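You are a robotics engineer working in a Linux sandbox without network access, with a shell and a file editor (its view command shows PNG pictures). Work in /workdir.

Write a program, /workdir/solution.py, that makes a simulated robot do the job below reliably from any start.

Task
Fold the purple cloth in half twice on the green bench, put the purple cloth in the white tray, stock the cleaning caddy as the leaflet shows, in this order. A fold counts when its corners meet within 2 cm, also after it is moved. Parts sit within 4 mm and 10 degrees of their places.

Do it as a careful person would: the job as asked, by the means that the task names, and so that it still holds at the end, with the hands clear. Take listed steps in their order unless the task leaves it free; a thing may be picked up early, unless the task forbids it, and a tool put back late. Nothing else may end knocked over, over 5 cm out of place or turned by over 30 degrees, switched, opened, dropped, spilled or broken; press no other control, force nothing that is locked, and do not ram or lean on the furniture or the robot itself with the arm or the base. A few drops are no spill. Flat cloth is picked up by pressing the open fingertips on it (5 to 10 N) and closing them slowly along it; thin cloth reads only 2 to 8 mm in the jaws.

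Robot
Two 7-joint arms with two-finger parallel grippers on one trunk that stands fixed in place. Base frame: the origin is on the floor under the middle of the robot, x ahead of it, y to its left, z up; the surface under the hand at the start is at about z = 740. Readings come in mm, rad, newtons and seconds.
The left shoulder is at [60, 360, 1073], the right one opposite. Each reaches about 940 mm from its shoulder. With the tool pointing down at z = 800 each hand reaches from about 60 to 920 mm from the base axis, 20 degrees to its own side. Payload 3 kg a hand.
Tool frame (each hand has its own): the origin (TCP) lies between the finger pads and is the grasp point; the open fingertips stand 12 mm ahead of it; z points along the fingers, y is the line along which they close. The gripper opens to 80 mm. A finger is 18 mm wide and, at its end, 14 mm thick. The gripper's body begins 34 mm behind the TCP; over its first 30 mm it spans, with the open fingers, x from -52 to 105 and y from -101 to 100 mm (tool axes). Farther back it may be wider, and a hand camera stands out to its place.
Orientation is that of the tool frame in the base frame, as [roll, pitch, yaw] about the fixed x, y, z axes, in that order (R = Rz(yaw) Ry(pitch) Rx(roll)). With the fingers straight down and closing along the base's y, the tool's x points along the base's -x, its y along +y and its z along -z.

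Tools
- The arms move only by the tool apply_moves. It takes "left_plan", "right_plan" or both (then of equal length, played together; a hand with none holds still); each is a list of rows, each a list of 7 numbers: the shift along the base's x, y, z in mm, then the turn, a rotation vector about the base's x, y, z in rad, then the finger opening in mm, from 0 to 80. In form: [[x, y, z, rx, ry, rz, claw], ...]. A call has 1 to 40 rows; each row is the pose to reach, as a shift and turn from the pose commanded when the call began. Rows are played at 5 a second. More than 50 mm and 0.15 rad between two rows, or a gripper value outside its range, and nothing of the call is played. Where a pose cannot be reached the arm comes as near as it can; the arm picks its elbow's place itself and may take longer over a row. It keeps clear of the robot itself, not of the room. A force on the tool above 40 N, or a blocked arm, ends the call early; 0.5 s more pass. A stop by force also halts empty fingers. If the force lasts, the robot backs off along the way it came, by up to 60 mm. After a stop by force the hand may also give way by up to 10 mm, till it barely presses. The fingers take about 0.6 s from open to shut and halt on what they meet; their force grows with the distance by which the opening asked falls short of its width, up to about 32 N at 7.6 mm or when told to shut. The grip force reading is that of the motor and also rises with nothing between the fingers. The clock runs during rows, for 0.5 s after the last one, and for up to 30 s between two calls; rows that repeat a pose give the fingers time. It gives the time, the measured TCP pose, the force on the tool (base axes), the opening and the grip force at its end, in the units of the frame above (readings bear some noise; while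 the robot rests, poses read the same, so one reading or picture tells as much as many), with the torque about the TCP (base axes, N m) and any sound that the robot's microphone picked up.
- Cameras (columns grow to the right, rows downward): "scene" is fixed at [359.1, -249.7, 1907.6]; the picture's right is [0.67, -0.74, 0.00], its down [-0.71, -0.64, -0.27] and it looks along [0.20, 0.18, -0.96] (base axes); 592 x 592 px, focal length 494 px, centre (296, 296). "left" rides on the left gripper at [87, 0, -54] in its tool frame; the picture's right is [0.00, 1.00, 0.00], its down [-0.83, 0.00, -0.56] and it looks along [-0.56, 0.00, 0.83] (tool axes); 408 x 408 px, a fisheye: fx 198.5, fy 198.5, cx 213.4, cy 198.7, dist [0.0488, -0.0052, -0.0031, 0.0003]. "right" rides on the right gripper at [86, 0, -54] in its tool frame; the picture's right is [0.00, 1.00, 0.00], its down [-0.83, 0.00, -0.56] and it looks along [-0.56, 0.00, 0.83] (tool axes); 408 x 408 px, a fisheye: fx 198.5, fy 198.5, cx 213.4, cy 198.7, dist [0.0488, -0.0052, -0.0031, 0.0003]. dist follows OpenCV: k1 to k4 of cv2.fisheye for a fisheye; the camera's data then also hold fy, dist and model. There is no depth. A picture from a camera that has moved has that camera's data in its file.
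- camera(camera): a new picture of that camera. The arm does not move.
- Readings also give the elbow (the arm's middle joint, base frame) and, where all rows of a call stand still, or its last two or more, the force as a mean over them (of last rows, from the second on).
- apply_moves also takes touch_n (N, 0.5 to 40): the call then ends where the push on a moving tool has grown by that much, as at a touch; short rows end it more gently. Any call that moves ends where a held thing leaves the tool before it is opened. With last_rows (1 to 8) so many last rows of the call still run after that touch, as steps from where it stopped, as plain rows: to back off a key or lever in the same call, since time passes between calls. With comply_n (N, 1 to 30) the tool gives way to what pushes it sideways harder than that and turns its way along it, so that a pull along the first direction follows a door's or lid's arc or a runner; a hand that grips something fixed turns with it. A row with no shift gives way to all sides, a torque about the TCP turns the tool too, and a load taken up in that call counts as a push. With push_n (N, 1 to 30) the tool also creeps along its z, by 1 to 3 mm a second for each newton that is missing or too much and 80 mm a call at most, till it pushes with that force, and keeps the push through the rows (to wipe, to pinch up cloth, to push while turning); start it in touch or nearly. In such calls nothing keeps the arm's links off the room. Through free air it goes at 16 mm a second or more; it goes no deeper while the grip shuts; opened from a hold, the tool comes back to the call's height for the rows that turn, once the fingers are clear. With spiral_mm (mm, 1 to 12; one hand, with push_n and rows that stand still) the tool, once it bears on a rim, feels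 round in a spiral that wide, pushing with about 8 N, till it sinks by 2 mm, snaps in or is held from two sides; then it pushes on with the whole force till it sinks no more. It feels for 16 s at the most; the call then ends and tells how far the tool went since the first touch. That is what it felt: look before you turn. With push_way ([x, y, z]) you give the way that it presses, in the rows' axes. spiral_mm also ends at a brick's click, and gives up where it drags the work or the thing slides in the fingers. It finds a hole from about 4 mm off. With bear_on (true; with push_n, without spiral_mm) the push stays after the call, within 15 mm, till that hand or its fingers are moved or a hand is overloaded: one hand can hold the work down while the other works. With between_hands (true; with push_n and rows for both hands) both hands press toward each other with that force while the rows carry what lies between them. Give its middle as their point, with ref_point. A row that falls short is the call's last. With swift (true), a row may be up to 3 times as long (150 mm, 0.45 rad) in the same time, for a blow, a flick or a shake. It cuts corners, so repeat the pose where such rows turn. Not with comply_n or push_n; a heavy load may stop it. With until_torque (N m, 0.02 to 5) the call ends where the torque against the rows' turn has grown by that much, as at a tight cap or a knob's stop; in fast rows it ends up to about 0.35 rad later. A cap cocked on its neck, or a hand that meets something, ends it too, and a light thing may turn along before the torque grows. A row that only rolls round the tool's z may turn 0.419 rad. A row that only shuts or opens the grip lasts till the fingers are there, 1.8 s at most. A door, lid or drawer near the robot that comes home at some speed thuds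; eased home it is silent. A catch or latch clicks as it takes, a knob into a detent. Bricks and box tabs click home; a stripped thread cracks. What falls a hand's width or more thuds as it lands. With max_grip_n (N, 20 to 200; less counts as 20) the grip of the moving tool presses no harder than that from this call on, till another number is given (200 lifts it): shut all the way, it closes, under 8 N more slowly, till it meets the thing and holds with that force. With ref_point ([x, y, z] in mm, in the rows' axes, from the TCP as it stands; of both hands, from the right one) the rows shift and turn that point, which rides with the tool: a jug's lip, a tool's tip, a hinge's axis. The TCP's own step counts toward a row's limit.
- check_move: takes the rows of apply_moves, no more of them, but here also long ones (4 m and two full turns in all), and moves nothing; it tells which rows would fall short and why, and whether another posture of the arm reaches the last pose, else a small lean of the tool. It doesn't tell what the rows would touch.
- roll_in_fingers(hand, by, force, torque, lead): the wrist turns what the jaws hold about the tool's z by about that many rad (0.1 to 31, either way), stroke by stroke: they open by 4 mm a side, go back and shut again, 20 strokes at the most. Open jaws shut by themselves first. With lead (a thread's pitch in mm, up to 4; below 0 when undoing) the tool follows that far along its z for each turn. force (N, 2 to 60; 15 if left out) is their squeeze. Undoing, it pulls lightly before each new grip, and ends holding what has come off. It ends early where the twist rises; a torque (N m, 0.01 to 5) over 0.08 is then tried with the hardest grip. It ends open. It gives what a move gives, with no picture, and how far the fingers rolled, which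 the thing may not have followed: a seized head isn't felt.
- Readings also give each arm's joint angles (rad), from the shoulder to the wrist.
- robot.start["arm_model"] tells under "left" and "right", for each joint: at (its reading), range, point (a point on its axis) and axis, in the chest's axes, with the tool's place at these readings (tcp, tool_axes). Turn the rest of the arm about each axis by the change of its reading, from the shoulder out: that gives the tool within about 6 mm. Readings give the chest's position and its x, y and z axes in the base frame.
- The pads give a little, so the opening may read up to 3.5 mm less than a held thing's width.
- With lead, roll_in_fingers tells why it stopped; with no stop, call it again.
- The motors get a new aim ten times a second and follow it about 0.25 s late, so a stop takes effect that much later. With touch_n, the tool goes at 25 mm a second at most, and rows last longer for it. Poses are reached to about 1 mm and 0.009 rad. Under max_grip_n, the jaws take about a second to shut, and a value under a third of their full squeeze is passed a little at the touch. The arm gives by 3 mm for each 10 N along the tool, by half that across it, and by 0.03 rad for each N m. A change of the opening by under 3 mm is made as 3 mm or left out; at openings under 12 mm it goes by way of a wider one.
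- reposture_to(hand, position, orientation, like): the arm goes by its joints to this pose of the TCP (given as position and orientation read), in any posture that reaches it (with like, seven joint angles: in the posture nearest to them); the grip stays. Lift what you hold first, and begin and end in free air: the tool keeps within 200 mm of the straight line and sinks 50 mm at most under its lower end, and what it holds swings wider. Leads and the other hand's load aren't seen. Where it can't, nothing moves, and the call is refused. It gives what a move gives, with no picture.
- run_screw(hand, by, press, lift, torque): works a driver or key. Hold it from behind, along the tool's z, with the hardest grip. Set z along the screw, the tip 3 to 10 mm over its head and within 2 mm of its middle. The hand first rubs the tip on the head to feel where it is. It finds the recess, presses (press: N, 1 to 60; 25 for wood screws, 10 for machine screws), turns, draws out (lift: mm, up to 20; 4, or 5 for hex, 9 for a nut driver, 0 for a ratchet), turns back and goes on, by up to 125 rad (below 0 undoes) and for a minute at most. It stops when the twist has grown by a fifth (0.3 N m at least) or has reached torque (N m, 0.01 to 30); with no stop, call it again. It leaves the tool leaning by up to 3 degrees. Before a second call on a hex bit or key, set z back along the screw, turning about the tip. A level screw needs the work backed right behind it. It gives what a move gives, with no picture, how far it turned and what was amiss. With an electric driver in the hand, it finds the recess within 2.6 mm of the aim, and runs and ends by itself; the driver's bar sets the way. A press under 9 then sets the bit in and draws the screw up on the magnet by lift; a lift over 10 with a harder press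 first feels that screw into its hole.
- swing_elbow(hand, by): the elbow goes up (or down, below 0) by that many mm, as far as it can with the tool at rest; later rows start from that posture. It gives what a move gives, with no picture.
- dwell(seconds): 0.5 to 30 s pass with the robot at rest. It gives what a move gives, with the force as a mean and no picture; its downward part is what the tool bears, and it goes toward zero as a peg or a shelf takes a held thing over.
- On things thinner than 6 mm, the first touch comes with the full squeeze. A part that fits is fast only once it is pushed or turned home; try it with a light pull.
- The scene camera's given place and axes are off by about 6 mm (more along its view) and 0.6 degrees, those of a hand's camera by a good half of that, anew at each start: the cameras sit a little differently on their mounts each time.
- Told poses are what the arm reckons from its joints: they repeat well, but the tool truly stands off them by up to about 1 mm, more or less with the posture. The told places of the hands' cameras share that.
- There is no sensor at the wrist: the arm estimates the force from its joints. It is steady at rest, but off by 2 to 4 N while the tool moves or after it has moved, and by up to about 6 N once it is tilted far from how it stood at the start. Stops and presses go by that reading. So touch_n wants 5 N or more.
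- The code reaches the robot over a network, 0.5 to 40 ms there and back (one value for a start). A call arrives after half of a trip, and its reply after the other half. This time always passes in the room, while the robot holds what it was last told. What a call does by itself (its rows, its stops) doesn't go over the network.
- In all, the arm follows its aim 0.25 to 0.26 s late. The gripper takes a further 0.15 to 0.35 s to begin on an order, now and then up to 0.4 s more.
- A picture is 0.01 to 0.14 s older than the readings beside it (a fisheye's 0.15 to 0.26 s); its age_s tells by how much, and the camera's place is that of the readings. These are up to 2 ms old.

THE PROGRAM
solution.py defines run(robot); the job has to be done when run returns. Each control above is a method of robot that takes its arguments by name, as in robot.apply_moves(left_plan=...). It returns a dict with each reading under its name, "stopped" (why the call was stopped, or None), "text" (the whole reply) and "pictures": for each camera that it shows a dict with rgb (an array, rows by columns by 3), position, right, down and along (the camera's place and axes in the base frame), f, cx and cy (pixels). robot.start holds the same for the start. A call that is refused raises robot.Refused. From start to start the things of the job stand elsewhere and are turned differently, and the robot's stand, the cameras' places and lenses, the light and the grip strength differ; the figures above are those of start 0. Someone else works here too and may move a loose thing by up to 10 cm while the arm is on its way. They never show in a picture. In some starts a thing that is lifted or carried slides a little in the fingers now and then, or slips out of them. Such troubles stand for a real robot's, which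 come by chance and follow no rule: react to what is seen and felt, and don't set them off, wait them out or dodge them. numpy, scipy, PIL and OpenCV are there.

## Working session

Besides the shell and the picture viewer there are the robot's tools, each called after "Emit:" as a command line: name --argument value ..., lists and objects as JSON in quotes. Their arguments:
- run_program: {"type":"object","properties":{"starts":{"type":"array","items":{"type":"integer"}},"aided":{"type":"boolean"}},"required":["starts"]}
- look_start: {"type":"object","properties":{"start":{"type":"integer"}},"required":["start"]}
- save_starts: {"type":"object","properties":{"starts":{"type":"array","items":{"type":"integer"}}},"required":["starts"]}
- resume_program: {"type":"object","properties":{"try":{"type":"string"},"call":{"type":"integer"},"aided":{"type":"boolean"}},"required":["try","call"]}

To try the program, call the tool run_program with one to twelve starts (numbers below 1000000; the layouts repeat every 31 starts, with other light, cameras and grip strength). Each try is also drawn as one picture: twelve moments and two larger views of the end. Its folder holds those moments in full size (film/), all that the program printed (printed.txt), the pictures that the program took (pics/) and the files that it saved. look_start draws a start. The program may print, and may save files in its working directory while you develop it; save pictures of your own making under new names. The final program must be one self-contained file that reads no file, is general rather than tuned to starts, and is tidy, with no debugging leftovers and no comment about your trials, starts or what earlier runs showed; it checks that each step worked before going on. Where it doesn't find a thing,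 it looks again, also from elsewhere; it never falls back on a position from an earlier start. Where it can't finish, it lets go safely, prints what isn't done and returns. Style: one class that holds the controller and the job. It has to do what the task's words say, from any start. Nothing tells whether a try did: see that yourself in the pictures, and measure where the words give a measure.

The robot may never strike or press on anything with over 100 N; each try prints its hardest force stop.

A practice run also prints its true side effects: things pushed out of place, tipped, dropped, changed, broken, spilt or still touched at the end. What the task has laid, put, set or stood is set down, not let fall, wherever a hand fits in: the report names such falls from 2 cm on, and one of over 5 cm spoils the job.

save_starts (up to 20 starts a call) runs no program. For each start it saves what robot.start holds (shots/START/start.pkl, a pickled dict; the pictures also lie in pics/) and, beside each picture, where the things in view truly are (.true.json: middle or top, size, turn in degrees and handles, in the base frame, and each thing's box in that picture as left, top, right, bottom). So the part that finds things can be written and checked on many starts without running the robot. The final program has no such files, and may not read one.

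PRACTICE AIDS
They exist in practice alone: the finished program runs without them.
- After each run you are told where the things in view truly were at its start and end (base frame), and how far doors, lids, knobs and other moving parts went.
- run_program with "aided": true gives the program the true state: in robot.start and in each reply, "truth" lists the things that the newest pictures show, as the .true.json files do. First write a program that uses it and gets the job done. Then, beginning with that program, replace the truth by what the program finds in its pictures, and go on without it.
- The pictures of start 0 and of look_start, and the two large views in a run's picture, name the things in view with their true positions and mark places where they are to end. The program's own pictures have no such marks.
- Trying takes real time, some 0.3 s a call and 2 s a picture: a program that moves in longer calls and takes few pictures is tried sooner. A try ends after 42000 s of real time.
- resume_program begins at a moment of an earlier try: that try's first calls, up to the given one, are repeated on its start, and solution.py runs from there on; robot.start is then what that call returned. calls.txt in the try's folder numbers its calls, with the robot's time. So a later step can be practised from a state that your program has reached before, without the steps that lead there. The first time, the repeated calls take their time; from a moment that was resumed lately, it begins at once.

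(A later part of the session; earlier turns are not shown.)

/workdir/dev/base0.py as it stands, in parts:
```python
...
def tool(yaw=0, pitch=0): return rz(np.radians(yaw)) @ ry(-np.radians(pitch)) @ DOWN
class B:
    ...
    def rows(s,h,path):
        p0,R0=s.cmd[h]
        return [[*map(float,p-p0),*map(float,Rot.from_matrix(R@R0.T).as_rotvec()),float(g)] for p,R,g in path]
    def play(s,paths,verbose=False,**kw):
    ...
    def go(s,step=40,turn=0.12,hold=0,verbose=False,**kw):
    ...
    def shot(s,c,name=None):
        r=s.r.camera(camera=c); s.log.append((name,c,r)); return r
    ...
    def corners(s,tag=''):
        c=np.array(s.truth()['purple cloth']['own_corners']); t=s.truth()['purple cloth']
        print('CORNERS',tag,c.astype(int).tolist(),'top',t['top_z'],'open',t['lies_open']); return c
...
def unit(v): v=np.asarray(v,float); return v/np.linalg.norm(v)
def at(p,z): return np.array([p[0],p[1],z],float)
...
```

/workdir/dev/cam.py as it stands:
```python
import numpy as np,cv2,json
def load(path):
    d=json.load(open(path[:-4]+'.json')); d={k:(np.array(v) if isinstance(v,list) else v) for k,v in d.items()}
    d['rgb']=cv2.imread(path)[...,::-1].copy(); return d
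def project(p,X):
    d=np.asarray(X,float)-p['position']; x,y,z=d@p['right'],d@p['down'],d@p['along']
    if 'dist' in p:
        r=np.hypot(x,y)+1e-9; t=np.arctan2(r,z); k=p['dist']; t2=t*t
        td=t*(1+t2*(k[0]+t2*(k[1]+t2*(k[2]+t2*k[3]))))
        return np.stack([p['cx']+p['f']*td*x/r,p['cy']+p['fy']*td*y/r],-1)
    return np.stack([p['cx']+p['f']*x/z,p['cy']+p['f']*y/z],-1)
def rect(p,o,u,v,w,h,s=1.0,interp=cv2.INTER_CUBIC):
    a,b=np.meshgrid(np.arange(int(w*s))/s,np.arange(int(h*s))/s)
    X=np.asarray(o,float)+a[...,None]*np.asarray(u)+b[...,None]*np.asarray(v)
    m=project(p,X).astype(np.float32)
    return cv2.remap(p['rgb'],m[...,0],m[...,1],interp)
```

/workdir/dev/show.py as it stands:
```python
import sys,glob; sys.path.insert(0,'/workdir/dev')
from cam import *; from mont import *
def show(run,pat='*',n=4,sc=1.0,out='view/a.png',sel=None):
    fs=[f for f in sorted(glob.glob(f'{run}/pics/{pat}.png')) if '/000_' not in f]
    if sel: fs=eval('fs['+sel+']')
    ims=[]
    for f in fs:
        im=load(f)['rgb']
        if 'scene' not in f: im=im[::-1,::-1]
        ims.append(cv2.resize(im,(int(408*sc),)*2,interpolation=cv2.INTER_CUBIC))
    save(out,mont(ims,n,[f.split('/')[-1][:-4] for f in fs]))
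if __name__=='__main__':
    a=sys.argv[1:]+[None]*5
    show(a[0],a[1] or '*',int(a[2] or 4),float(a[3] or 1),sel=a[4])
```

View /workdir/view/a.png

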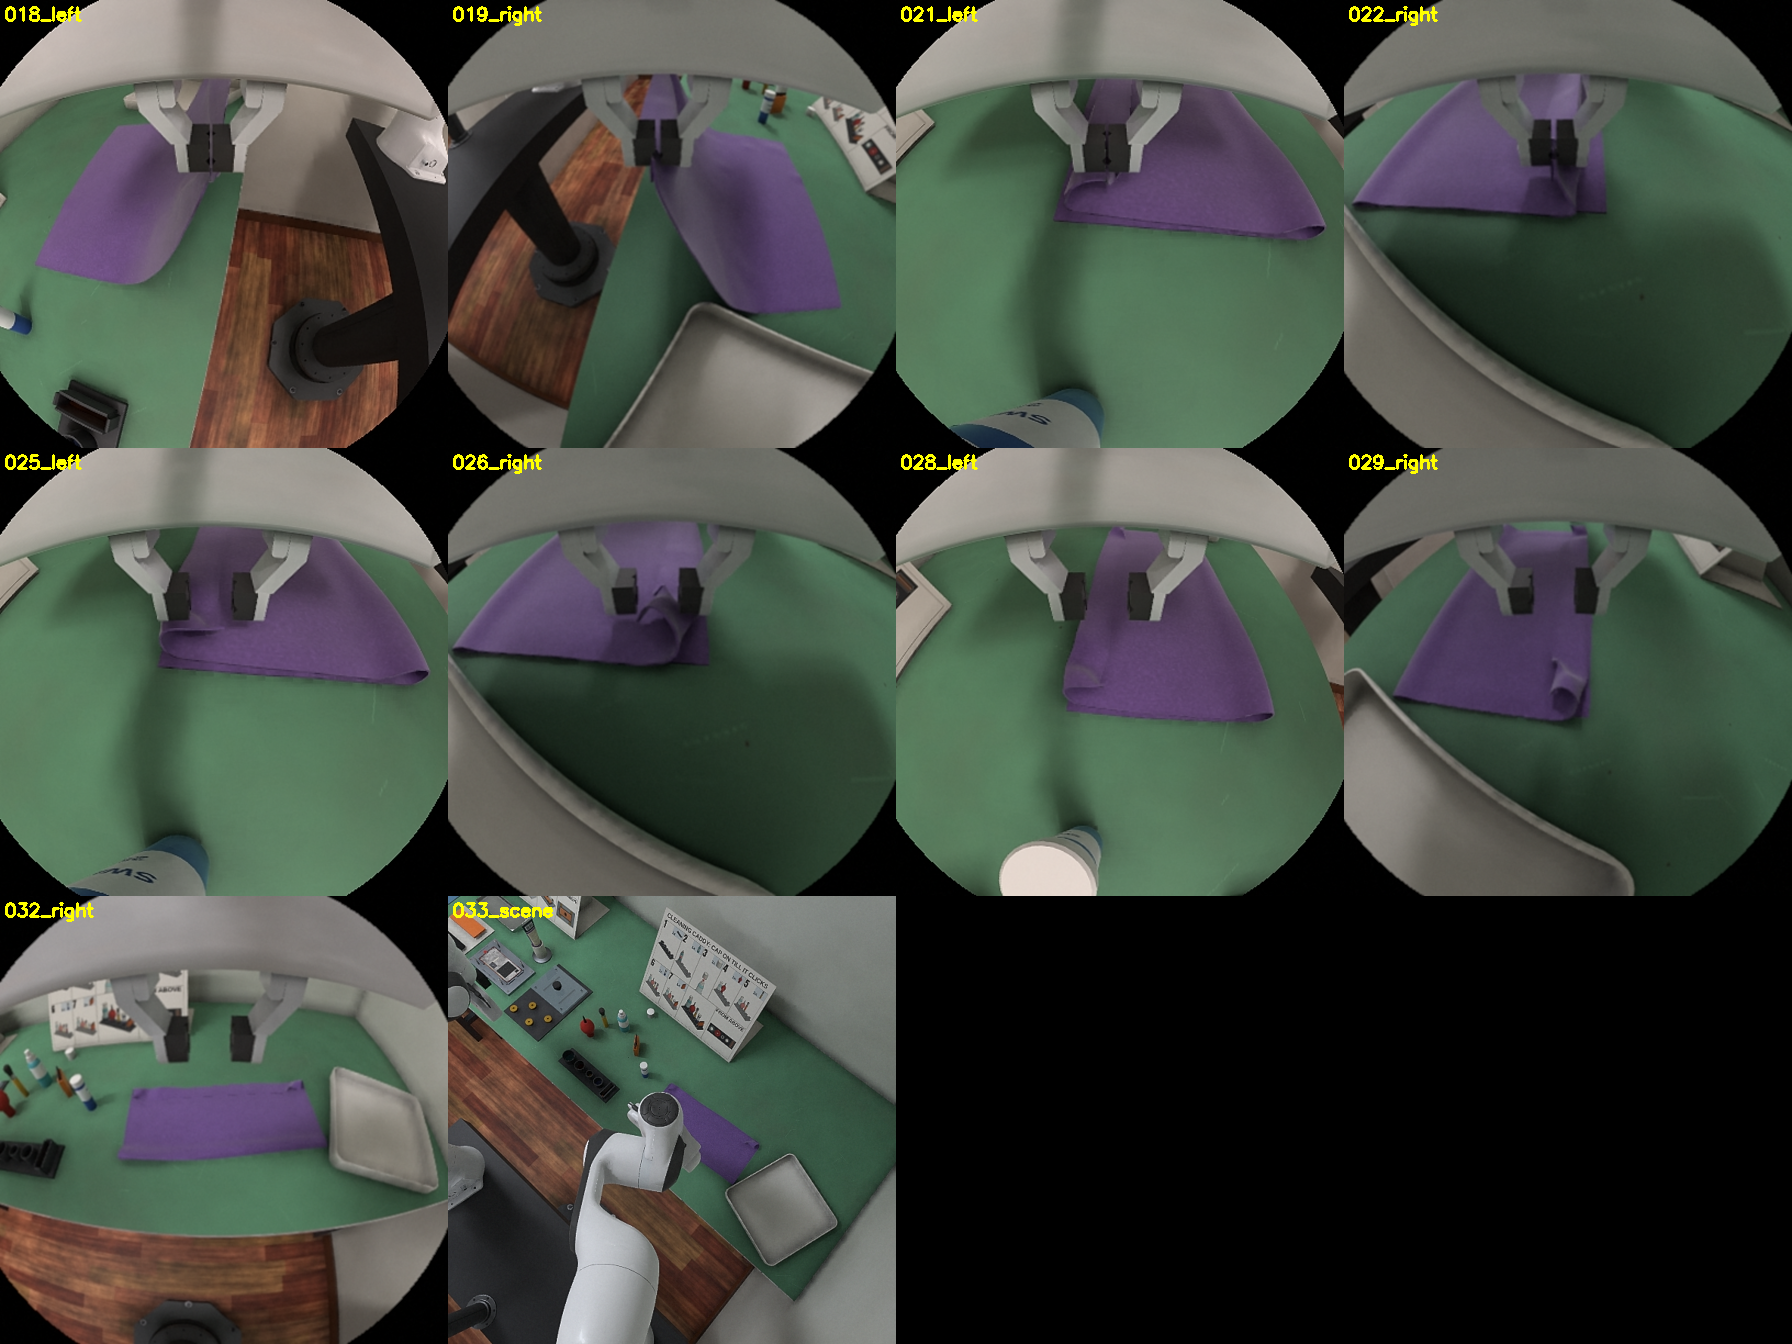

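```bash
cd /workdir; cat >> dev/base0.py <<'E'
def uv(phi):
    a=np.radians(phi); return np.array([np.cos(a),np.sin(a),0]),np.array([-np.sin(a),np.cos(a),0])
def bar(c,phi,w,g=0,tl=0,tr=0):
    u,v=uv(phi); c=np.asarray(c,float)
    return {'left':(c+v*w/2,tool(phi-90,tl),g),'right':(c-v*w/2,tool(phi+90,tr),g)}
def sweep(b,keys,w,step=15,turn=0.06,g=0,**kw):
    # keys: (x,y,z,phi,tl,tr)
    P={'left':[],'right':[]}
    keys=[np.array(k,float) for k in keys]
    for a,e in zip(keys,keys[1:]):
        n=int(np.ceil(max(np.linalg.norm(e[:3]-a[:3])/step,np.radians(np.abs(e[3:]-a[3:]).max())/turn,1)))
        for t in np.arange(1,n+1)/n:
            k=a+(e-a)*t
            for h,r in bar(k[:3],k[3],w,g,k[4],k[5]).items(): P[h].append(r)
    return b.play(P,**kw)
def pinch2(b,hands,g,force=7,n=12,pin=0.0,dirs=None):
    b.play({h:[(b.cmd[h][0],b.cmd[h][1],g)]*4 for h in hands},push_n=force)
    P={}
    for h in hands:
        p,R=b.cmd[h]; d=np.zeros(3) if dirs is None else dirs[h]
        P[h]=[(p+d*pin*(g-x)/2+R[:,0]*0.3*(i%2),R,x) for i,x in enumerate(np.linspace(g,0,n+1)[1:])]
        P[h]+=[P[h][-1]]*2
    b.play(P,push_n=force)
E
cat > dev/e4.py <<'E'
def run(robot):
    b=B(robot)
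    NL,NR,FR,FL=b.corners()
    v=unit(NL-NR); yaw=np.degrees(np.arctan2(-v[0],v[1])); u,v=uv(yaw)
    g=32
    pl=NL+u*14-v*22; pr=NR+u*14+v*22
    b.go(left=(at(pl,950),tool(yaw-90),g),right=(at(pr,950),tool(yaw+90),g))
    for sep in (140,120):
      for phi in (0,-15,-30,-45,-60,-90):
        for tilt in (0,10):
          T=bar([560,0,755],phi,sep,g,tilt,tilt); M=bar([560,0,950],phi,300,g,tilt,tilt)
          r=robot.check_move(**{h+'_plan':b.rows(h,[M[h],T[h]]) for h in T}); print(sep,phi,tilt,r['text'][:220])
    b.go(left=(at(pl,760),),right=(at(pr,760),))
    pinch2(b,['left','right'],g); b.corners()
    b.shot('left');b.shot('right')
    c=(b.cmd['left'][0]+b.cmd['right'][0])/2; w=np.linalg.norm(b.cmd['left'][0]-b.cmd['right'][0])
    phi=55; U,V=uv(phi); A=np.array([490,-60,740.]); m=A-V*177
    k0=[*c,yaw,0,0]
    sweep(b,[k0,[*(c+u*20+[0,0,60]),yaw,0,0],[*at(c+u*110,1115),yaw,0,0]],w,step=25); b.corners()
    sweep(b,[[*at(c+u*110,1115),yaw,0,0],[*at(m-U*15,1115),phi,0,0]],w,hold=0) if 0 else sweep(b,[[*at(c+u*110,1115),yaw,0,0],[*at(m-U*15,1115),phi,0,0]],w); b.corners()
    robot.dwell(seconds=1.0)
    b.shot('scene')
    sweep(b,[[*at(m-U*15,1115),phi,0,0],[*at(m,1085),phi,0,0],[*at(m+U*60,1035),phi,0,0],[*at(m+U*200,915),phi,0,0]],w,step=12); b.corners()
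    b.shot('left');b.shot('right');b.shot('scene')
E
sed -i 's/tool(phi-90,tl)/tool(phi-90,tl)/' dev/base0.py
cat dev/base0.py dev/e4.py > solution.py
```

```text
(no output)
```

Emit:
run_program --starts '[0]' --aided true

```text
start 0: the program ran to its end; ended at 23 s after 38 calls; force stops 0; side effects: sc cloth is still touched; picture: runs/007_start0/film.png
truly, at the start (base frame, mm): purple cloth middle [683.0, -84.0, 741.0], its own corners [[472.0, 55.0, 741.0], [542.0, -293.0, 741.0], [891.0, -219.0, 741.0], [823.0, 120.0, 741.0]], 100% lying open; green bench top [797.0, 283.0, 740.0], turned -90.0 degrees; tray top [625.0, -454.0, 744.0], turned -109.0 degrees; teal mister middle [757.0, 320.0, 794.0], turned -142.0 degrees; red dust blower middle [660.0, 394.0, 799.0], turned 12.0 degrees; yellow lens brush middle [721.0, 376.0, 792.0], turned -72.0 degrees; blue swab tube middle [675.0, 146.0, 781.0], turned 41.0 degrees; orange squeegee middle [726.0, 232.0, 771.0], turned -53.0 degrees; white mister cap middle [857.0, 288.0, 753.0], turned 81.0 degrees; cleaning caddy middle [547.0, 288.0, 757.0], turned -90.0 degrees; brass thumb nut middle [599.0, 538.0, 753.0], turned -90.0 degrees; brass thumb nut middle [547.0, 578.0, 753.0], turned -90.0 degrees
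truly, at the end (base frame, mm): purple cloth middle [697.0, -78.0, 829.0], its own corners [[566.0, 45.0, 962.0], [848.0, -165.0, 970.0], [790.0, -259.0, 741.0], [498.0, -60.0, 741.0]], 38% lying open; green bench top [797.0, 283.0, 740.0], turned -90.0 degrees; tray top [625.0, -454.0, 744.0], turned -109.0 degrees; teal mister middle [757.0, 320.0, 794.0], turned -142.0 degrees; red dust blower middle [660.0, 394.0, 799.0], turned 12.0 degrees; yellow lens brush middle [721.0, 376.0, 792.0], turned -72.0 degrees; blue swab tube middle [675.0, 146.0, 781.0], turned 41.0 degrees; orange squeegee middle [726.0, 232.0, 771.0], turned -53.0 degrees; white mister cap middle [857.0, 288.0, 753.0], turned 81.0 degrees; cleaning caddy middle [547.0, 288.0, 757.0], turned -90.0 degrees; leaflet middle [994.0, 174.0, 873.0], turned -90.0 degrees; white tray middle [625.0, -454.0, 755.0], turned -109.0 degrees
 in reach
140 -30 10 every row is in reach
140 -45 0 every row is in reach
140 -45 10 every row is in reach
140 -60 0 every row is in reach
140 -60 10 every row is in reach
140 -90 0 left hand would fall short: row 2 (row 2: the arm would meet the other arm; short by 65.0 mm and 0.0 rad; another posture of the arm reaches the last pose)
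right hand would fall short: row 2 (row 2: the arm would meet th
140 -90 10 every row is in reach
120 0 0 every row is in reach
120 0 10 every row is in reach
120 -15 0 every row is in reach
120 -15 10 every row is in reach
120 -30 0 every row is in reach
120 -30 10 every row is in reach
120 -45 0 every row is in reach
120 -45 10 every row is in reach
120 -60 0 every row is in reach
120 -60 10 every row is in reach
120 -90 0 every row is in reach
120 -90 10 every row is in reach
  t5.2 left pos [490.0, 36.6, 759.5] err [-0.1  0.4 -0.5] F [-0.2, -0.9, -1.3] gap 31.6 0.1 
  t5.2 right pos [551.4, -268.4, 759.6] err [ 0.   0.3 -0.4] F [0.4, -1.0, -0.6] gap 31.6 0.1 
  t6.5 left pos [490.8, 35.8, 753.7] err [ 0.7 -0.4 -6.3] F [-3.2, -0.4, 6.9] gap 31.6 0.0 
  t6.5 right pos [552.1, -268.3, 753.2] err [ 0.7  0.4 -6.8] F [-2.3, -0.7, 8.9] gap 31.2 0.1 
  t10.6 left pos [491.0, 35.6, 753.8] err [ 0.3 -0.5  0.1] F [-0.6, -0.9, 8.8] gap 2.3 31.9 
  t10.6 right pos [552.5, -268.4, 753.4] err [0.3 0.2 0.2] F [-0.1, 1.3, 6.7] gap 2.3 32.3 
CORNERS  [[486, 57, 741], [556, -290, 742], [877, -226, 741], [809, 119, 741]] top 754.0 open 0.97
  t14.3 left pos [597.4, 58.9, 1112.0] err [-1.6  1.6 -3. ] F [-0.5, -1.5, -2.2] gap 2.3 31.9 
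  t14.3 right pos [658.9, -247.1, 1112.2] err [-1.3 -0.4 -2.8] F [1.0, -0.4, -0.6] gap 2.3 31.5 
CORNERS  [[592, 80, 1099], [662, -269, 1101], [670, -262, 771], [579, 69, 770]] top 1113.0 open 0.07
  t17.4 left pos [499.9, -86.0, 1114.7] err [ 0.5 -1.1 -0.3] F [1.2, -1.1, -1.6] gap 2.3 31.7 
  t17.4 right pos [753.6, -262.3, 1115.4] err [0.2 0.5 0.4] F [-1.1, 0.3, -0.2] gap 2.3 32.0 
CORNERS  [[482, -74, 1102], [770, -277, 1103], [779, -263, 774], [475, -98, 773]] top 1116.0 open 0.09
  t23.0 left pos [583.4, 33.0, 974.2] err [-39.3 -58.3  59.2] F [-1.3, -2.1, -0.6] gap 2.3 32.5 
  t23.0 right pos [830.4, -150.6, 982.1] err [-46.3 -64.   67.1] F [-0.2, -1.0, -0.4] gap 2.3 31.9 
      ['right hand out of reach, approached as far as the arm can: row 18 (row 18: the arm is stretched; short by 12.0 mm and 0.0 rad)']
CORNERS  [[566, 45, 962], [848, -165, 970], [790, -259, 741], [498, -60, 741]] top 983.0 open 0.38
```

```bash
cd /workdir; python3 dev/show.py runs/007_start0 '*' 3 1.1
```

```text
(no output)
```

View /workdir/view/a.png

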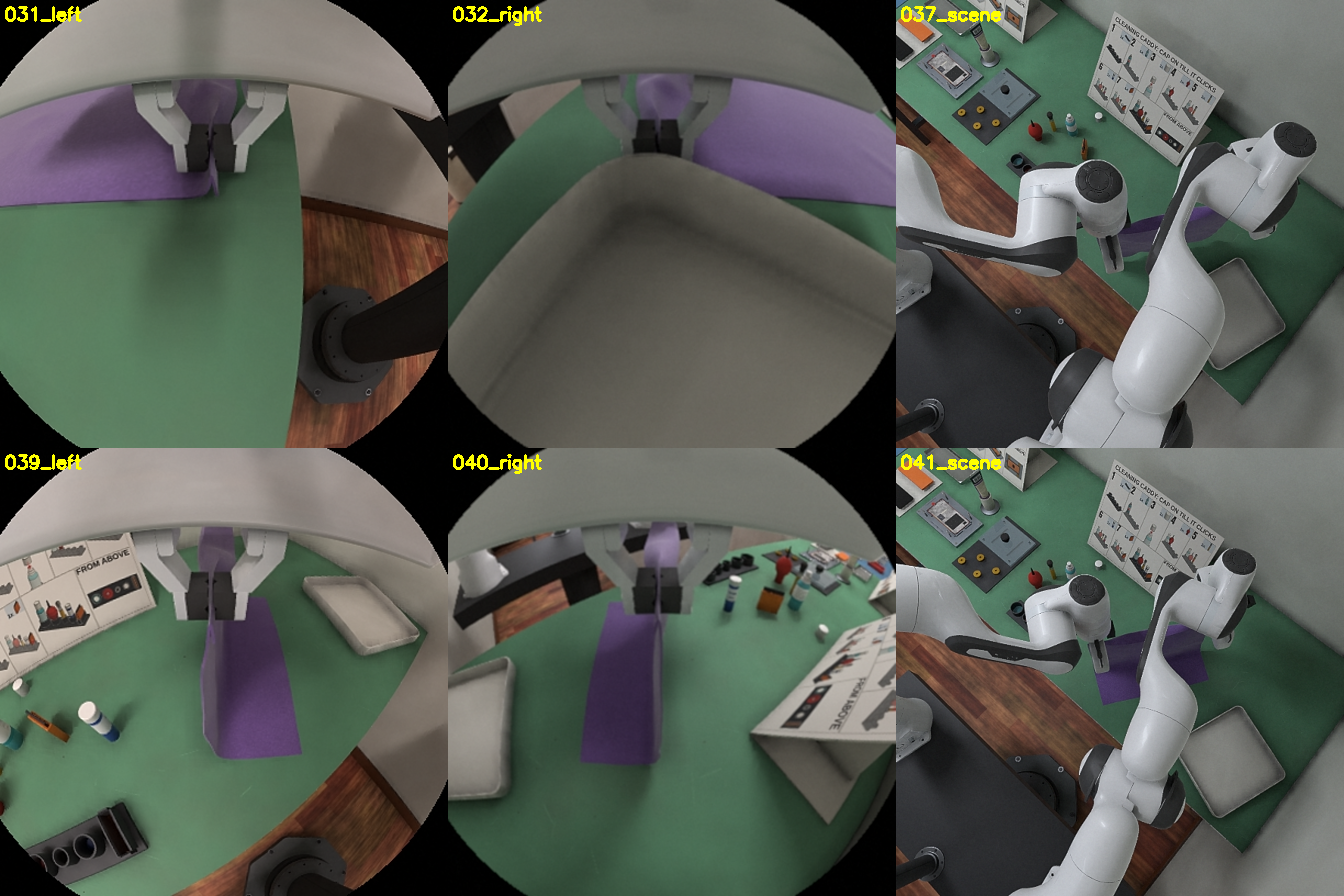

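```bash
cd /workdir; tail -9 runs/007_start0/calls.txt; cat > dev/e5.py <<'E'
def run(robot):
    b=B(robot); b.gap={'left':0,'right':0}
    c=(b.cmd['left'][0]+b.cmd['right'][0])/2; w=np.linalg.norm(b.cmd['left'][0]-b.cmd['right'][0])
    phi=45; U,V=uv(phi); A=np.array([480,-30,740.]); m=A-V*177
    sweep(b,[[*c,55,0,0],[*at(m-U*15,1115),phi,0,0]],w)
    robot.dwell(seconds=1.0)
    sweep(b,[[*at(m-U*15,1115),phi,0,0],[*at(m,1085),phi,0,0],[*at(m+U*50,1030),phi,0,-10],[*at(m+U*180,905),phi,0,-25]],w,step=12); NL,NR,FR,FL=b.corners()
    b.shot('left');b.shot('right')
    v=unit(FL-FR); ph=np.degrees(np.arctan2(-v[0],v[1])); U2,V2=uv(ph); e=(FL+FR)/2
    sweep(b,[[*at(m+U*180,905),phi,0,-25],[*at(e+U2*100,870),ph,0,-12],[*at(e+U2*30,805),ph,0,0],[*at(e+U2*6,772),ph,0,0],[*at(e+U2*6,757),ph,0,0]],w,step=10); b.corners()
    b.shot('left');b.shot('right')
    b.go(left=(None,None,20),right=(None,None,20),hold=2); b.corners()
    b.shot('left');b.shot('right')
    b.go(left=(b.cmd['left'][0]+[0,0,50],),right=(b.cmd['right'][0]+[0,0,50],),step=10); b.corners()
    b.shot('left');b.shot('right')
    b.go(left=(b.cmd['left'][0]+[0,0,150],),right=(b.cmd['right'][0]+[0,0,150],))
    b.go(left=([450,400,1000],tool(0)),right=([520,-130,950],tool(0))); b.corners()
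    b.shot('right')
E
cat dev/base0.py dev/e5.py > solution.py
```

```text
30 10.6 s camera
31 14.3 s apply_moves
32 17.4 s apply_moves
33 18.9 s dwell
34 18.9 s camera
35 23.0 s apply_moves
36 23.0 s camera
37 23.0 s camera
38 23.0 s camera
```

Emit:
resume_program --try "007_start0" --call 32 --aided true

```text
start 0: the program ran to its end; ended at 45 s after 17 calls; force stops 0; side effects: none; picture: runs/008_start0/film.png
truly, at the start (base frame, mm): purple cloth middle [683.0, -84.0, 741.0], its own corners [[472.0, 55.0, 741.0], [542.0, -293.0, 741.0], [891.0, -219.0, 741.0], [823.0, 120.0, 741.0]], 100% lying open; green bench top [797.0, 283.0, 740.0], turned -90.0 degrees; tray top [625.0, -454.0, 744.0], turned -109.0 degrees; teal mister middle [757.0, 320.0, 794.0], turned -142.0 degrees; red dust blower middle [660.0, 394.0, 799.0], turned 12.0 degrees; yellow lens brush middle [721.0, 376.0, 792.0], turned -72.0 degrees; blue swab tube middle [675.0, 146.0, 781.0], turned 41.0 degrees; orange squeegee middle [726.0, 232.0, 771.0], turned -53.0 degrees; white mister cap middle [857.0, 288.0, 753.0], turned 81.0 degrees; cleaning caddy middle [547.0, 288.0, 757.0], turned -90.0 degrees; brass thumb nut middle [599.0, 538.0, 753.0], turned -90.0 degrees; brass thumb nut middle [547.0, 578.0, 753.0], turned -90.0 degrees
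truly, at the end (base frame, mm): purple cloth middle [663.0, -105.0, 743.0], its own corners [[489.0, -29.0, 743.0], [723.0, -293.0, 741.0], [734.0, -284.0, 741.0], [488.0, -28.0, 741.0]], 49% lying open; green bench top [797.0, 283.0, 740.0], turned -90.0 degrees; tray top [625.0, -454.0, 744.0], turned -109.0 degrees; teal mister middle [757.0, 320.0, 794.0], turned -142.0 degrees; red dust blower middle [660.0, 394.0, 799.0], turned 12.0 degrees; yellow lens brush middle [721.0, 376.0, 792.0], turned -72.0 degrees; blue swab tube middle [675.0, 146.0, 781.0], turned 41.0 degrees; orange squeegee middle [726.0, 232.0, 771.0], turned -53.0 degrees; white mister cap middle [857.0, 288.0, 753.0], turned 81.0 degrees; cleaning caddy middle [547.0, 288.0, 757.0], turned -90.0 degrees; brass thumb nut middle [547.0, 578.0, 753.0], turned -90.0 degrees; brass thumb nut middle [599.0, 538.0, 753.0], turned -90.0 degrees; brass thumb nut middle [599.0, 618.0, 753.0], turned -90.0 degrees; clamp rest middle [652.0, 598.0, 746.0], turned -90.0 degrees; white tray middle [625.0, -454.0, 755.0], turned -109.0 degrees; clear press plate middle [707.0, 598.0, 770.0], turned -90.0 degrees
  t18.9 left pos [485.5, -56.5, 1114.8] err [ 0.1  0.1 -0.2] F [2.1, -1.9, -1.7] gap 2.3 31.8 
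  t18.9 right pos [703.9, -274.9, 1114.7] err [ 0.2  0.  -0.3] F [0.3, 0.4, 0.7] gap 2.3 32.0 
  t26.1 left pos [623.5, 81.2, 904.9] err [ 0.2 -0.1 -0.1] F [-0.9, -2.1, -1.1] gap 2.3 32.2 
  t26.1 right pos [841.7, -137.1, 905.2] err [ 0.1 -0.   0.2] F [-0.4, 0.3, 0.2] gap 2.3 31.6 
CORNERS  [[608, 96, 892], [858, -157, 904], [734, -283, 741], [488, -28, 741]] top 915.0 open 0.54
  t31.8 left pos [508.5, -39.9, 756.6] err [ 0.4  0.3 -0.4] F [-0.3, -2.5, -1.2] gap 2.3 31.9 
  t31.8 right pos [723.1, -262.3, 757.0] err [0.6 0.1 0. ] F [-0.8, 0.0, 0.1] gap 2.3 31.6 
CORNERS  [[493, -25, 744], [737, -280, 745], [734, -284, 741], [488, -28, 741]] top 758.0 open 0.48
  t37.7 left pos [508.5, -39.9, 756.6] err [ 0.4  0.3 -0.4] F [-0.3, -2.5, -1.3] gap 20.3 0.0 
  t37.7 right pos [722.6, -262.5, 756.8] err [ 0.1 -0.1 -0.2] F [-0.7, 0.1, -0.2] gap 20.3 0.2 
CORNERS  [[491, -26, 742], [730, -286, 743], [734, -284, 741], [488, -28, 741]] top 758.0 open 0.49
  t39.2 left pos [507.8, -39.7, 806.5] err [-0.3  0.5 -0.5] F [-0.2, -2.0, -0.7] gap 20.3 0.1 
  t39.2 right pos [722.0, -262.9, 806.3] err [-0.5 -0.5 -0.7] F [-0.6, -0.9, 0.5] gap 20.3 0.1 
CORNERS  [[489, -29, 743], [723, -293, 741], [734, -284, 741], [488, -28, 741]] top 756.0 open 0.49
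  t40.5 left pos [507.5, -39.2, 956.6] err [-0.6  1.  -0.4] F [0.8, -2.3, -1.7] gap 20.3 0.1 
  t40.5 right pos [722.6, -263.8, 956.9] err [ 0.1 -1.4 -0.1] F [0.9, 0.0, -0.6] gap 20.3 0.0 
  t45.0 left pos [449.5, 400.4, 999.7] err [-0.5  0.4 -0.3] F [2.1, -3.2, -0.5] gap 20.3 0.0 
  t45.0 right pos [520.2, -130.0, 950.2] err [0.2 0.  0.2] F [0.1, -1.0, 0.2] gap 20.3 0.1 
CORNERS  [[489, -29, 743], [723, -293, 741], [734, -284, 741], [488, -28, 741]] top 756.0 open 0.49
```

```bash
cd /workdir; python3 dev/show.py runs/008_start0 '*' 3 1.2; tail -3 runs/008_start0/calls.txt
```

```text
47 40.5 s apply_moves
48 45.0 s apply_moves
49 45.0 s camera
```

View /workdir/view/a.png

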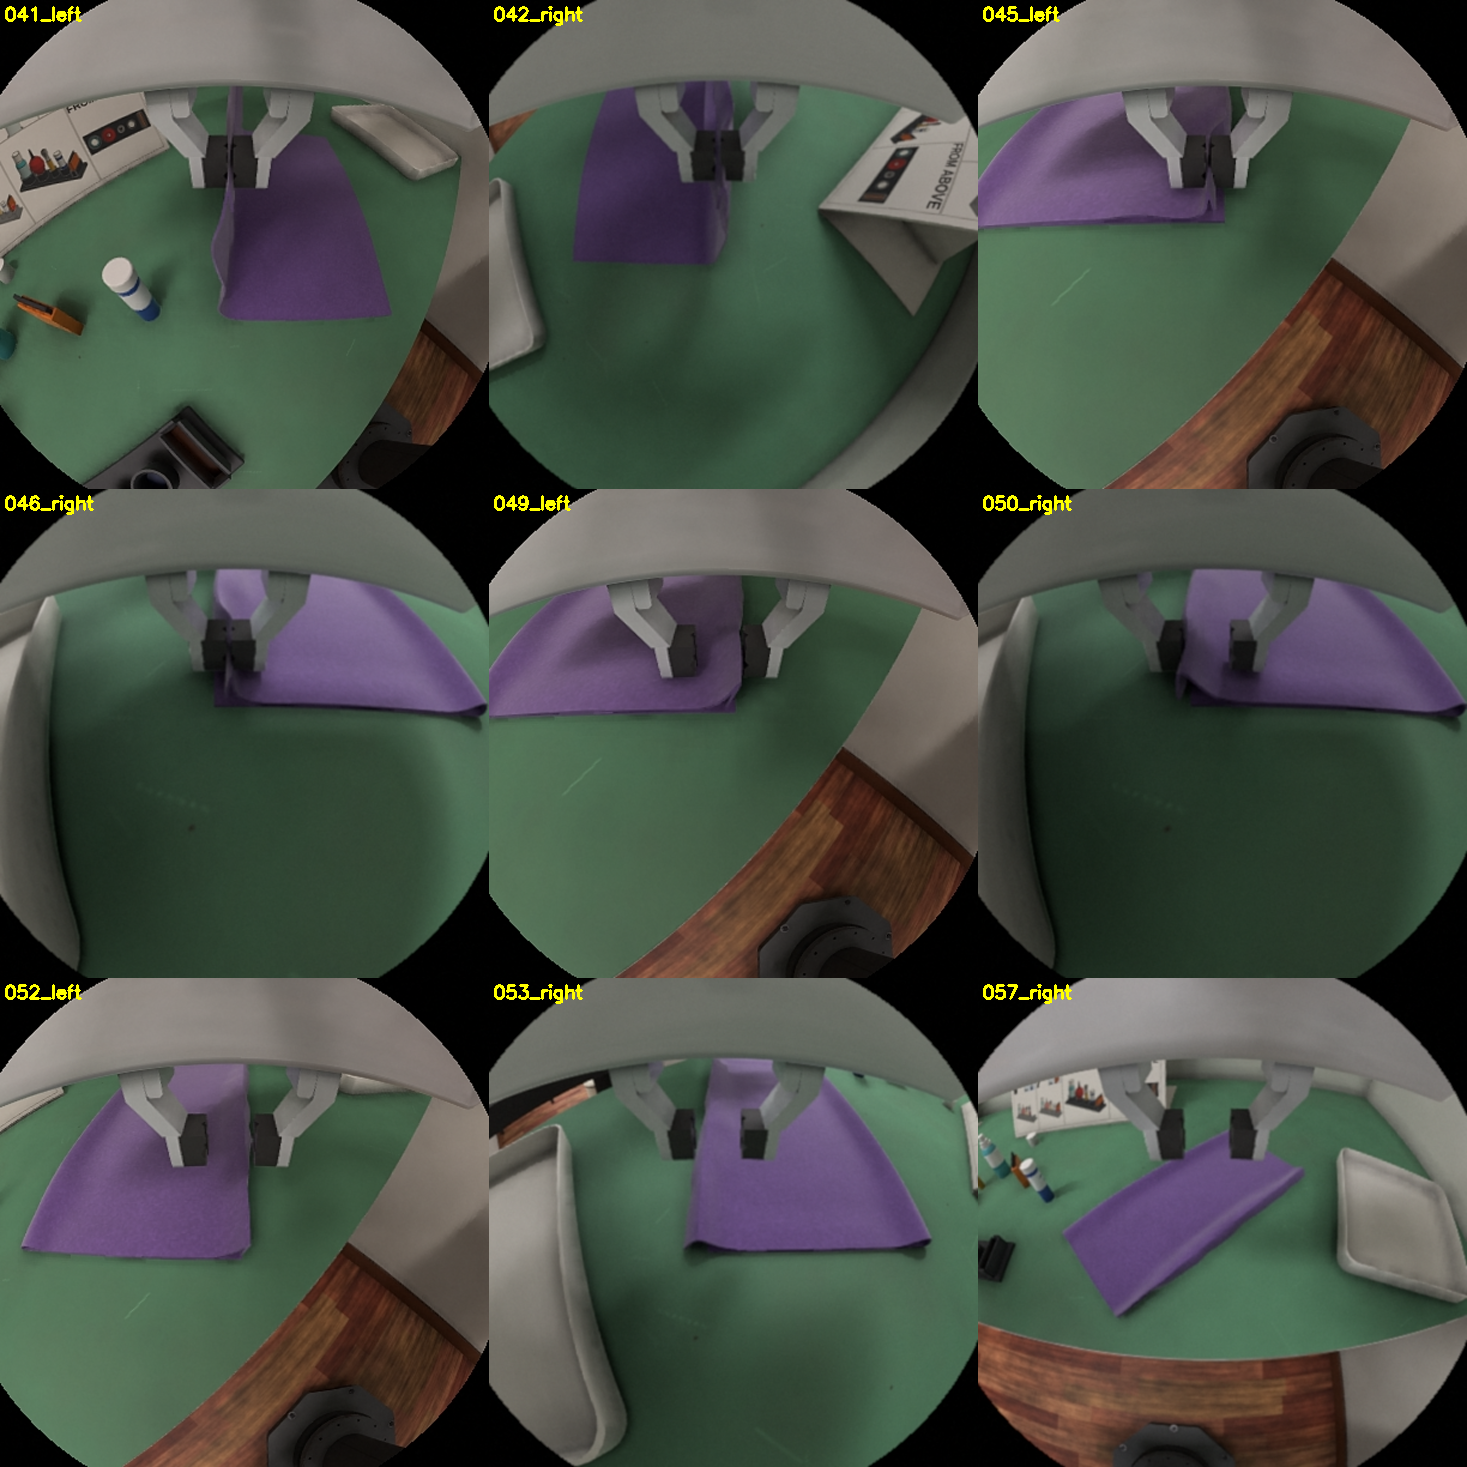

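```bash
cd /workdir; cat > dev/e6.py <<'E'
def run(robot):
    b=B(robot)
    a1,b1,b0,a0=b.corners()
    U=unit(b0-a0); V=np.cross([0,0,1],U); ph=np.degrees(np.arctan2(U[1],U[0]))
    for p,d,R,pin in ((a0+U*14+V*25,U,tool(ph+90),0),(b0-U*14+V*25,-U,tool(ph+90),1)):
        g=32
        b.go(right=(at(p,850),R,g)); b.go(right=(at(p,762),))
        pinch2(b,['right'],g,pin=pin,dirs={'right':d}); b.corners(); b.shot('right')
        q=b.cmd['right'][0].copy()
        b.go(right=(q+d*10+[0,0,60],),step=15); b.corners(); b.shot('right')
        b.go(right=(q+[0,0,3],),step=15); b.go(right=(None,None,24))
        b.go(right=(at(q,800),)); b.corners(); b.shot('right')
        b.go(right=(at(q,850),))
E
cat dev/base0.py dev/e6.py > solution.py
```

```text
(no output)
```

Emit:
resume_program --try "008_start0" --call 48 --aided true

```text
start 0: the program ran to its end; ended at 75 s after 24 calls; force stops 0; side effects: none; picture: runs/009_start0/film.png
truly, at the start (base frame, mm): purple cloth middle [683.0, -84.0, 741.0], its own corners [[472.0, 55.0, 741.0], [542.0, -293.0, 741.0], [891.0, -219.0, 741.0], [823.0, 120.0, 741.0]], 100% lying open; green bench top [797.0, 283.0, 740.0], turned -90.0 degrees; tray top [625.0, -454.0, 744.0], turned -109.0 degrees; teal mister middle [757.0, 320.0, 794.0], turned -142.0 degrees; red dust blower middle [660.0, 394.0, 799.0], turned 12.0 degrees; yellow lens brush middle [721.0, 376.0, 792.0], turned -72.0 degrees; blue swab tube middle [675.0, 146.0, 781.0], turned 41.0 degrees; orange squeegee middle [726.0, 232.0, 771.0], turned -53.0 degrees; white mister cap middle [857.0, 288.0, 753.0], turned 81.0 degrees; cleaning caddy middle [547.0, 288.0, 757.0], turned -90.0 degrees; brass thumb nut middle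 [599.0, 538.0, 753.0], turned -90.0 degrees; brass thumb nut middle [547.0, 578.0, 753.0], turned -90.0 degrees
truly, at the end (base frame, mm): purple cloth middle [653.0, -100.0, 742.0], its own corners [[472.0, -32.0, 741.0], [718.0, -278.0, 742.0], [719.0, -279.0, 741.0], [480.0, -21.0, 741.0]], 52% lying open; green bench top [797.0, 283.0, 740.0], turned -90.0 degrees; tray top [625.0, -454.0, 744.0], turned -109.0 degrees; teal mister middle [757.0, 320.0, 794.0], turned -142.0 degrees; red dust blower middle [660.0, 394.0, 799.0], turned 12.0 degrees; yellow lens brush middle [721.0, 376.0, 792.0], turned -72.0 degrees; blue swab tube middle [675.0, 146.0, 781.0], turned 41.0 degrees; orange squeegee middle [726.0, 232.0, 771.0], turned -53.0 degrees; white mister cap middle [857.0, 288.0, 753.0], turned 81.0 degrees; white tray middle [625.0, -454.0, 755.0], turned -109.0 degrees; cleaning caddy middle [547.0, 288.0, 757.0], turned -90.0 degrees; brass thumb nut middle [547.0, 578.0, 753.0], turned -90.0 degrees; brass thumb nut middle [599.0, 538.0, 753.0], turned -90.0 degrees; brass thumb nut middle [599.0, 618.0, 753.0], turned -90.0 degrees; brass thumb nut middle [547.0, 658.0, 753.0], turned -90.0 degrees; clamp rest middle [652.0, 598.0, 746.0], turned -90.0 degrees
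CORNERS  [[489, -29, 743], [723, -293, 741], [734, -284, 741], [488, -28, 741]] top 756.0 open 0.49
  t46.9 right pos [515.4, -20.8, 849.4] err [-0.3 -0.  -0.6] F [-0.1, -1.1, 0.5] gap 32.4 0.1 
  t48.0 right pos [516.4, -20.9, 762.2] err [ 0.7 -0.1  0.2] F [0.1, -0.4, 0.2] gap 32.4 0.0 
  t49.3 right pos [515.9, -20.7, 753.9] err [ 0.2  0.1 -8.1] F [0.4, -0.3, 6.3] gap 32.4 0.1 
  t55.6 right pos [516.3, -20.7, 753.8] err [ 0.6  0.2 -0.1] F [-0.5, -0.4, 7.4] gap 2.3 31.9 
CORNERS  [[476, -36, 741], [706, -290, 741], [721, -278, 741], [481, -17, 741]] top 757.0 open 0.51
  t57.1 right pos [522.5, -29.0, 811.7] err [-0.7 -1.1 -2.1] F [0.2, -0.3, 0.4] gap 2.3 32.2 
CORNERS  [[480, -41, 804], [706, -290, 741], [721, -278, 741], [478, -16, 741]] top 814.0 open 0.51
  t58.4 right pos [515.7, -21.5, 754.6] err [-0.6 -0.8 -2.2] F [0.4, 0.1, 0.5] gap 2.3 32.2 
  t59.5 right pos [515.2, -21.4, 754.6] err [-1.1 -0.7 -2.2] F [-0.4, 0.1, 0.4] gap 24.2 0.1 
  t60.5 right pos [514.6, -21.6, 797.8] err [-1.7 -0.9 -2.2] F [0.7, -0.9, -0.7] gap 24.6 0.2 
CORNERS  [[472, -32, 741], [706, -290, 741], [721, -278, 741], [480, -21, 741]] top 757.0 open 0.52
  t61.4 right pos [515.1, -21.4, 847.4] err [-1.2 -0.7 -2.6] F [-0.1, 0.3, -0.8] gap 24.6 0.1 
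  t63.7 right pos [741.0, -257.6, 848.1] err [-1.3 -1.  -1.9] F [0.3, 0.1, 0.9] gap 32.4 0.1 
  t64.9 right pos [740.8, -257.5, 759.8] err [-1.5 -0.9 -2.2] F [-0.3, 0.3, 0.8] gap 32.4 0.0 
  t66.2 right pos [741.3, -257.4, 754.2] err [-1.  -0.8 -7.8] F [-1.0, 0.0, 5.2] gap 32.4 0.1 
  t69.5 right pos [731.4, -246.4, 754.2] err [ 1.4 -0.3 -0. ] F [1.5, -2.1, 7.2] gap 2.0 32.4 
CORNERS  [[472, -32, 741], [713, -285, 741], [721, -277, 741], [480, -21, 741]] top 757.0 open 0.52
  t71.0 right pos [722.2, -238.5, 810.9] err [-2.3  0.7 -3.3] F [0.6, -0.3, 0.6] gap 2.0 32.2 
CORNERS  [[472, -32, 741], [718, -269, 780], [720, -279, 741], [480, -21, 741]] top 810.0 open 0.51
  t72.3 right pos [732.1, -246.9, 756.9] err [ 0.7 -0.5 -0.3] F [0.5, -0.5, 1.0] gap 2.0 31.9 
  t73.4 right pos [732.0, -246.9, 756.7] err [ 0.6 -0.5 -0.5] F [0.7, -0.5, 0.6] gap 23.8 0.1 
  t74.3 right pos [732.2, -246.3, 799.6] err [ 0.8  0.1 -0.4] F [0.8, 0.3, -1.2] gap 23.8 0.0 
CORNERS  [[472, -32, 741], [718, -278, 742], [719, -279, 741], [480, -21, 741]] top 757.0 open 0.52
  t75.2 right pos [731.7, -246.9, 848.9] err [ 0.3 -0.5 -1.1] F [0.1, 0.5, -0.6] gap 23.8 0.1
```

```bash
cd /workdir; python3 dev/show.py runs/009_start0 '*' 3 1.2
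```

```text
(no output)
```

View /workdir/view/a.png

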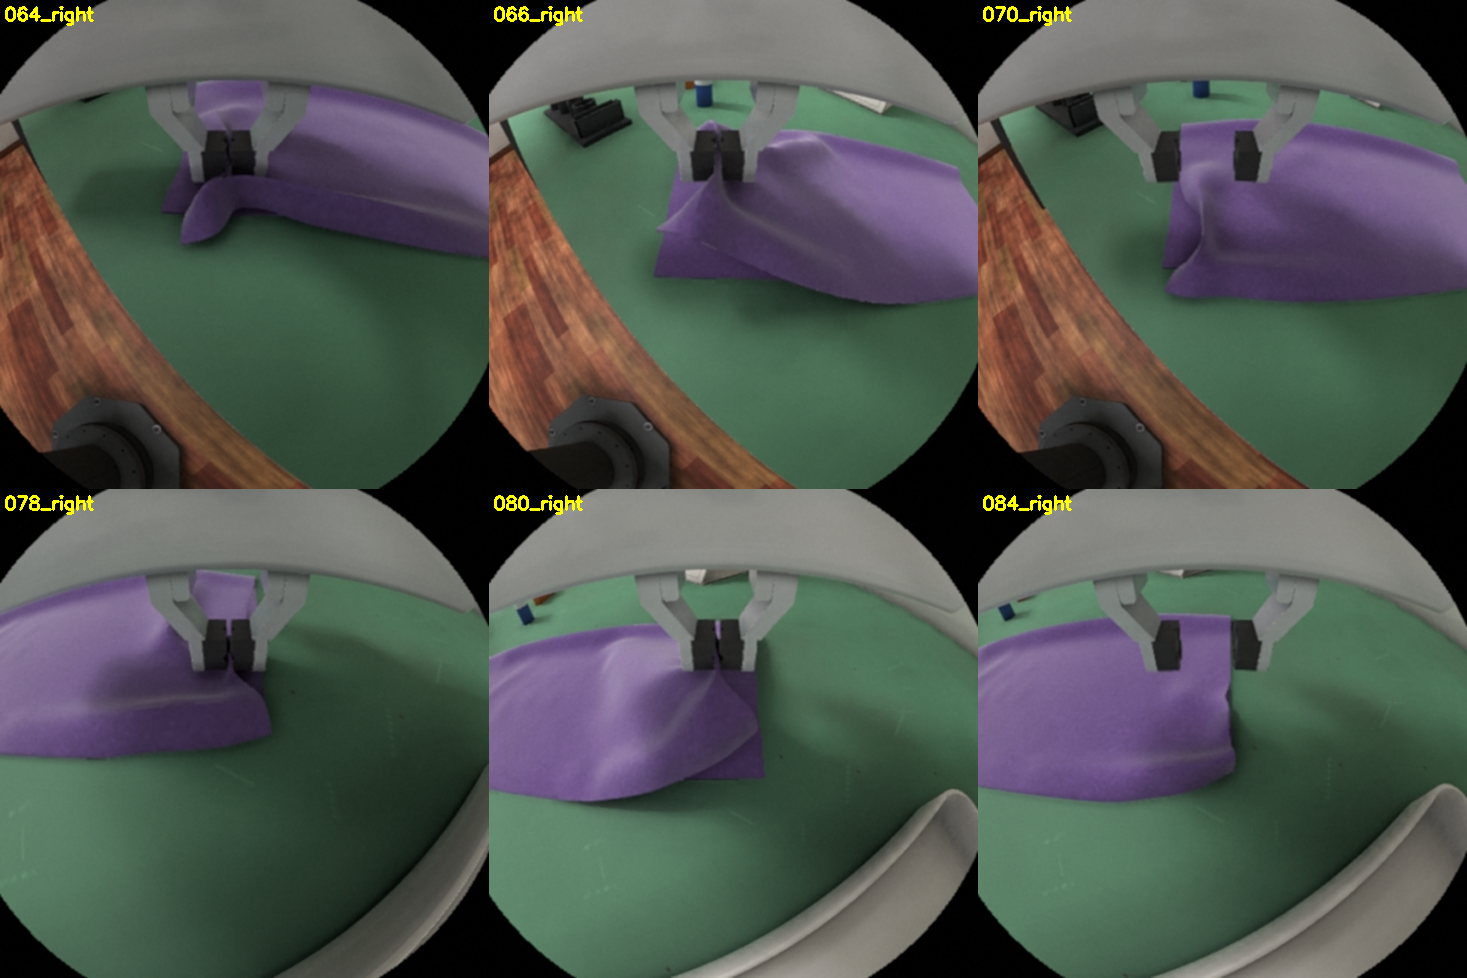

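```bash
cd /workdir; cat > dev/e7.py <<'E'
def run(robot):
    b=B(robot)
    a1,b1,b0,a0=b.corners()
    U=unit(b0-a0); V=np.cross([0,0,1],U); ph=np.degrees(np.arctan2(U[1],U[0]))
    g=32
    pl=a0+U*28+V*30; pr=b0-U*36+V*30; R=tool(ph+90)
    b.go(right=(at(pr,850),R,48)); b.go(left=(at(pl,850),R,32))
    b.go(left=(at(pl,760),),right=(at(pr,760),))
    G={'left':32,'right':48}
    b.play({h:[(b.cmd[h][0],b.cmd[h][1],G[h])]*4 for h in G},push_n=8)
    b.play({h:[(b.cmd[h][0]+[0.4*(i%2),0,0],b.cmd[h][1],x) for i,x in enumerate(list(np.linspace(G[h],0,11)[1:])+[0])] for h in G},push_n=8)
    b.corners(); b.shot('left'); b.shot('right')
    b.go(left=(b.cmd['left'][0]+U*10+[0,0,60],),right=(b.cmd['right'][0]-U*10+[0,0,60],),step=15); b.corners(); b.shot('left'); b.shot('right')
E
cat dev/base0.py dev/e7.py > solution.py
```

```text
(no output)
```

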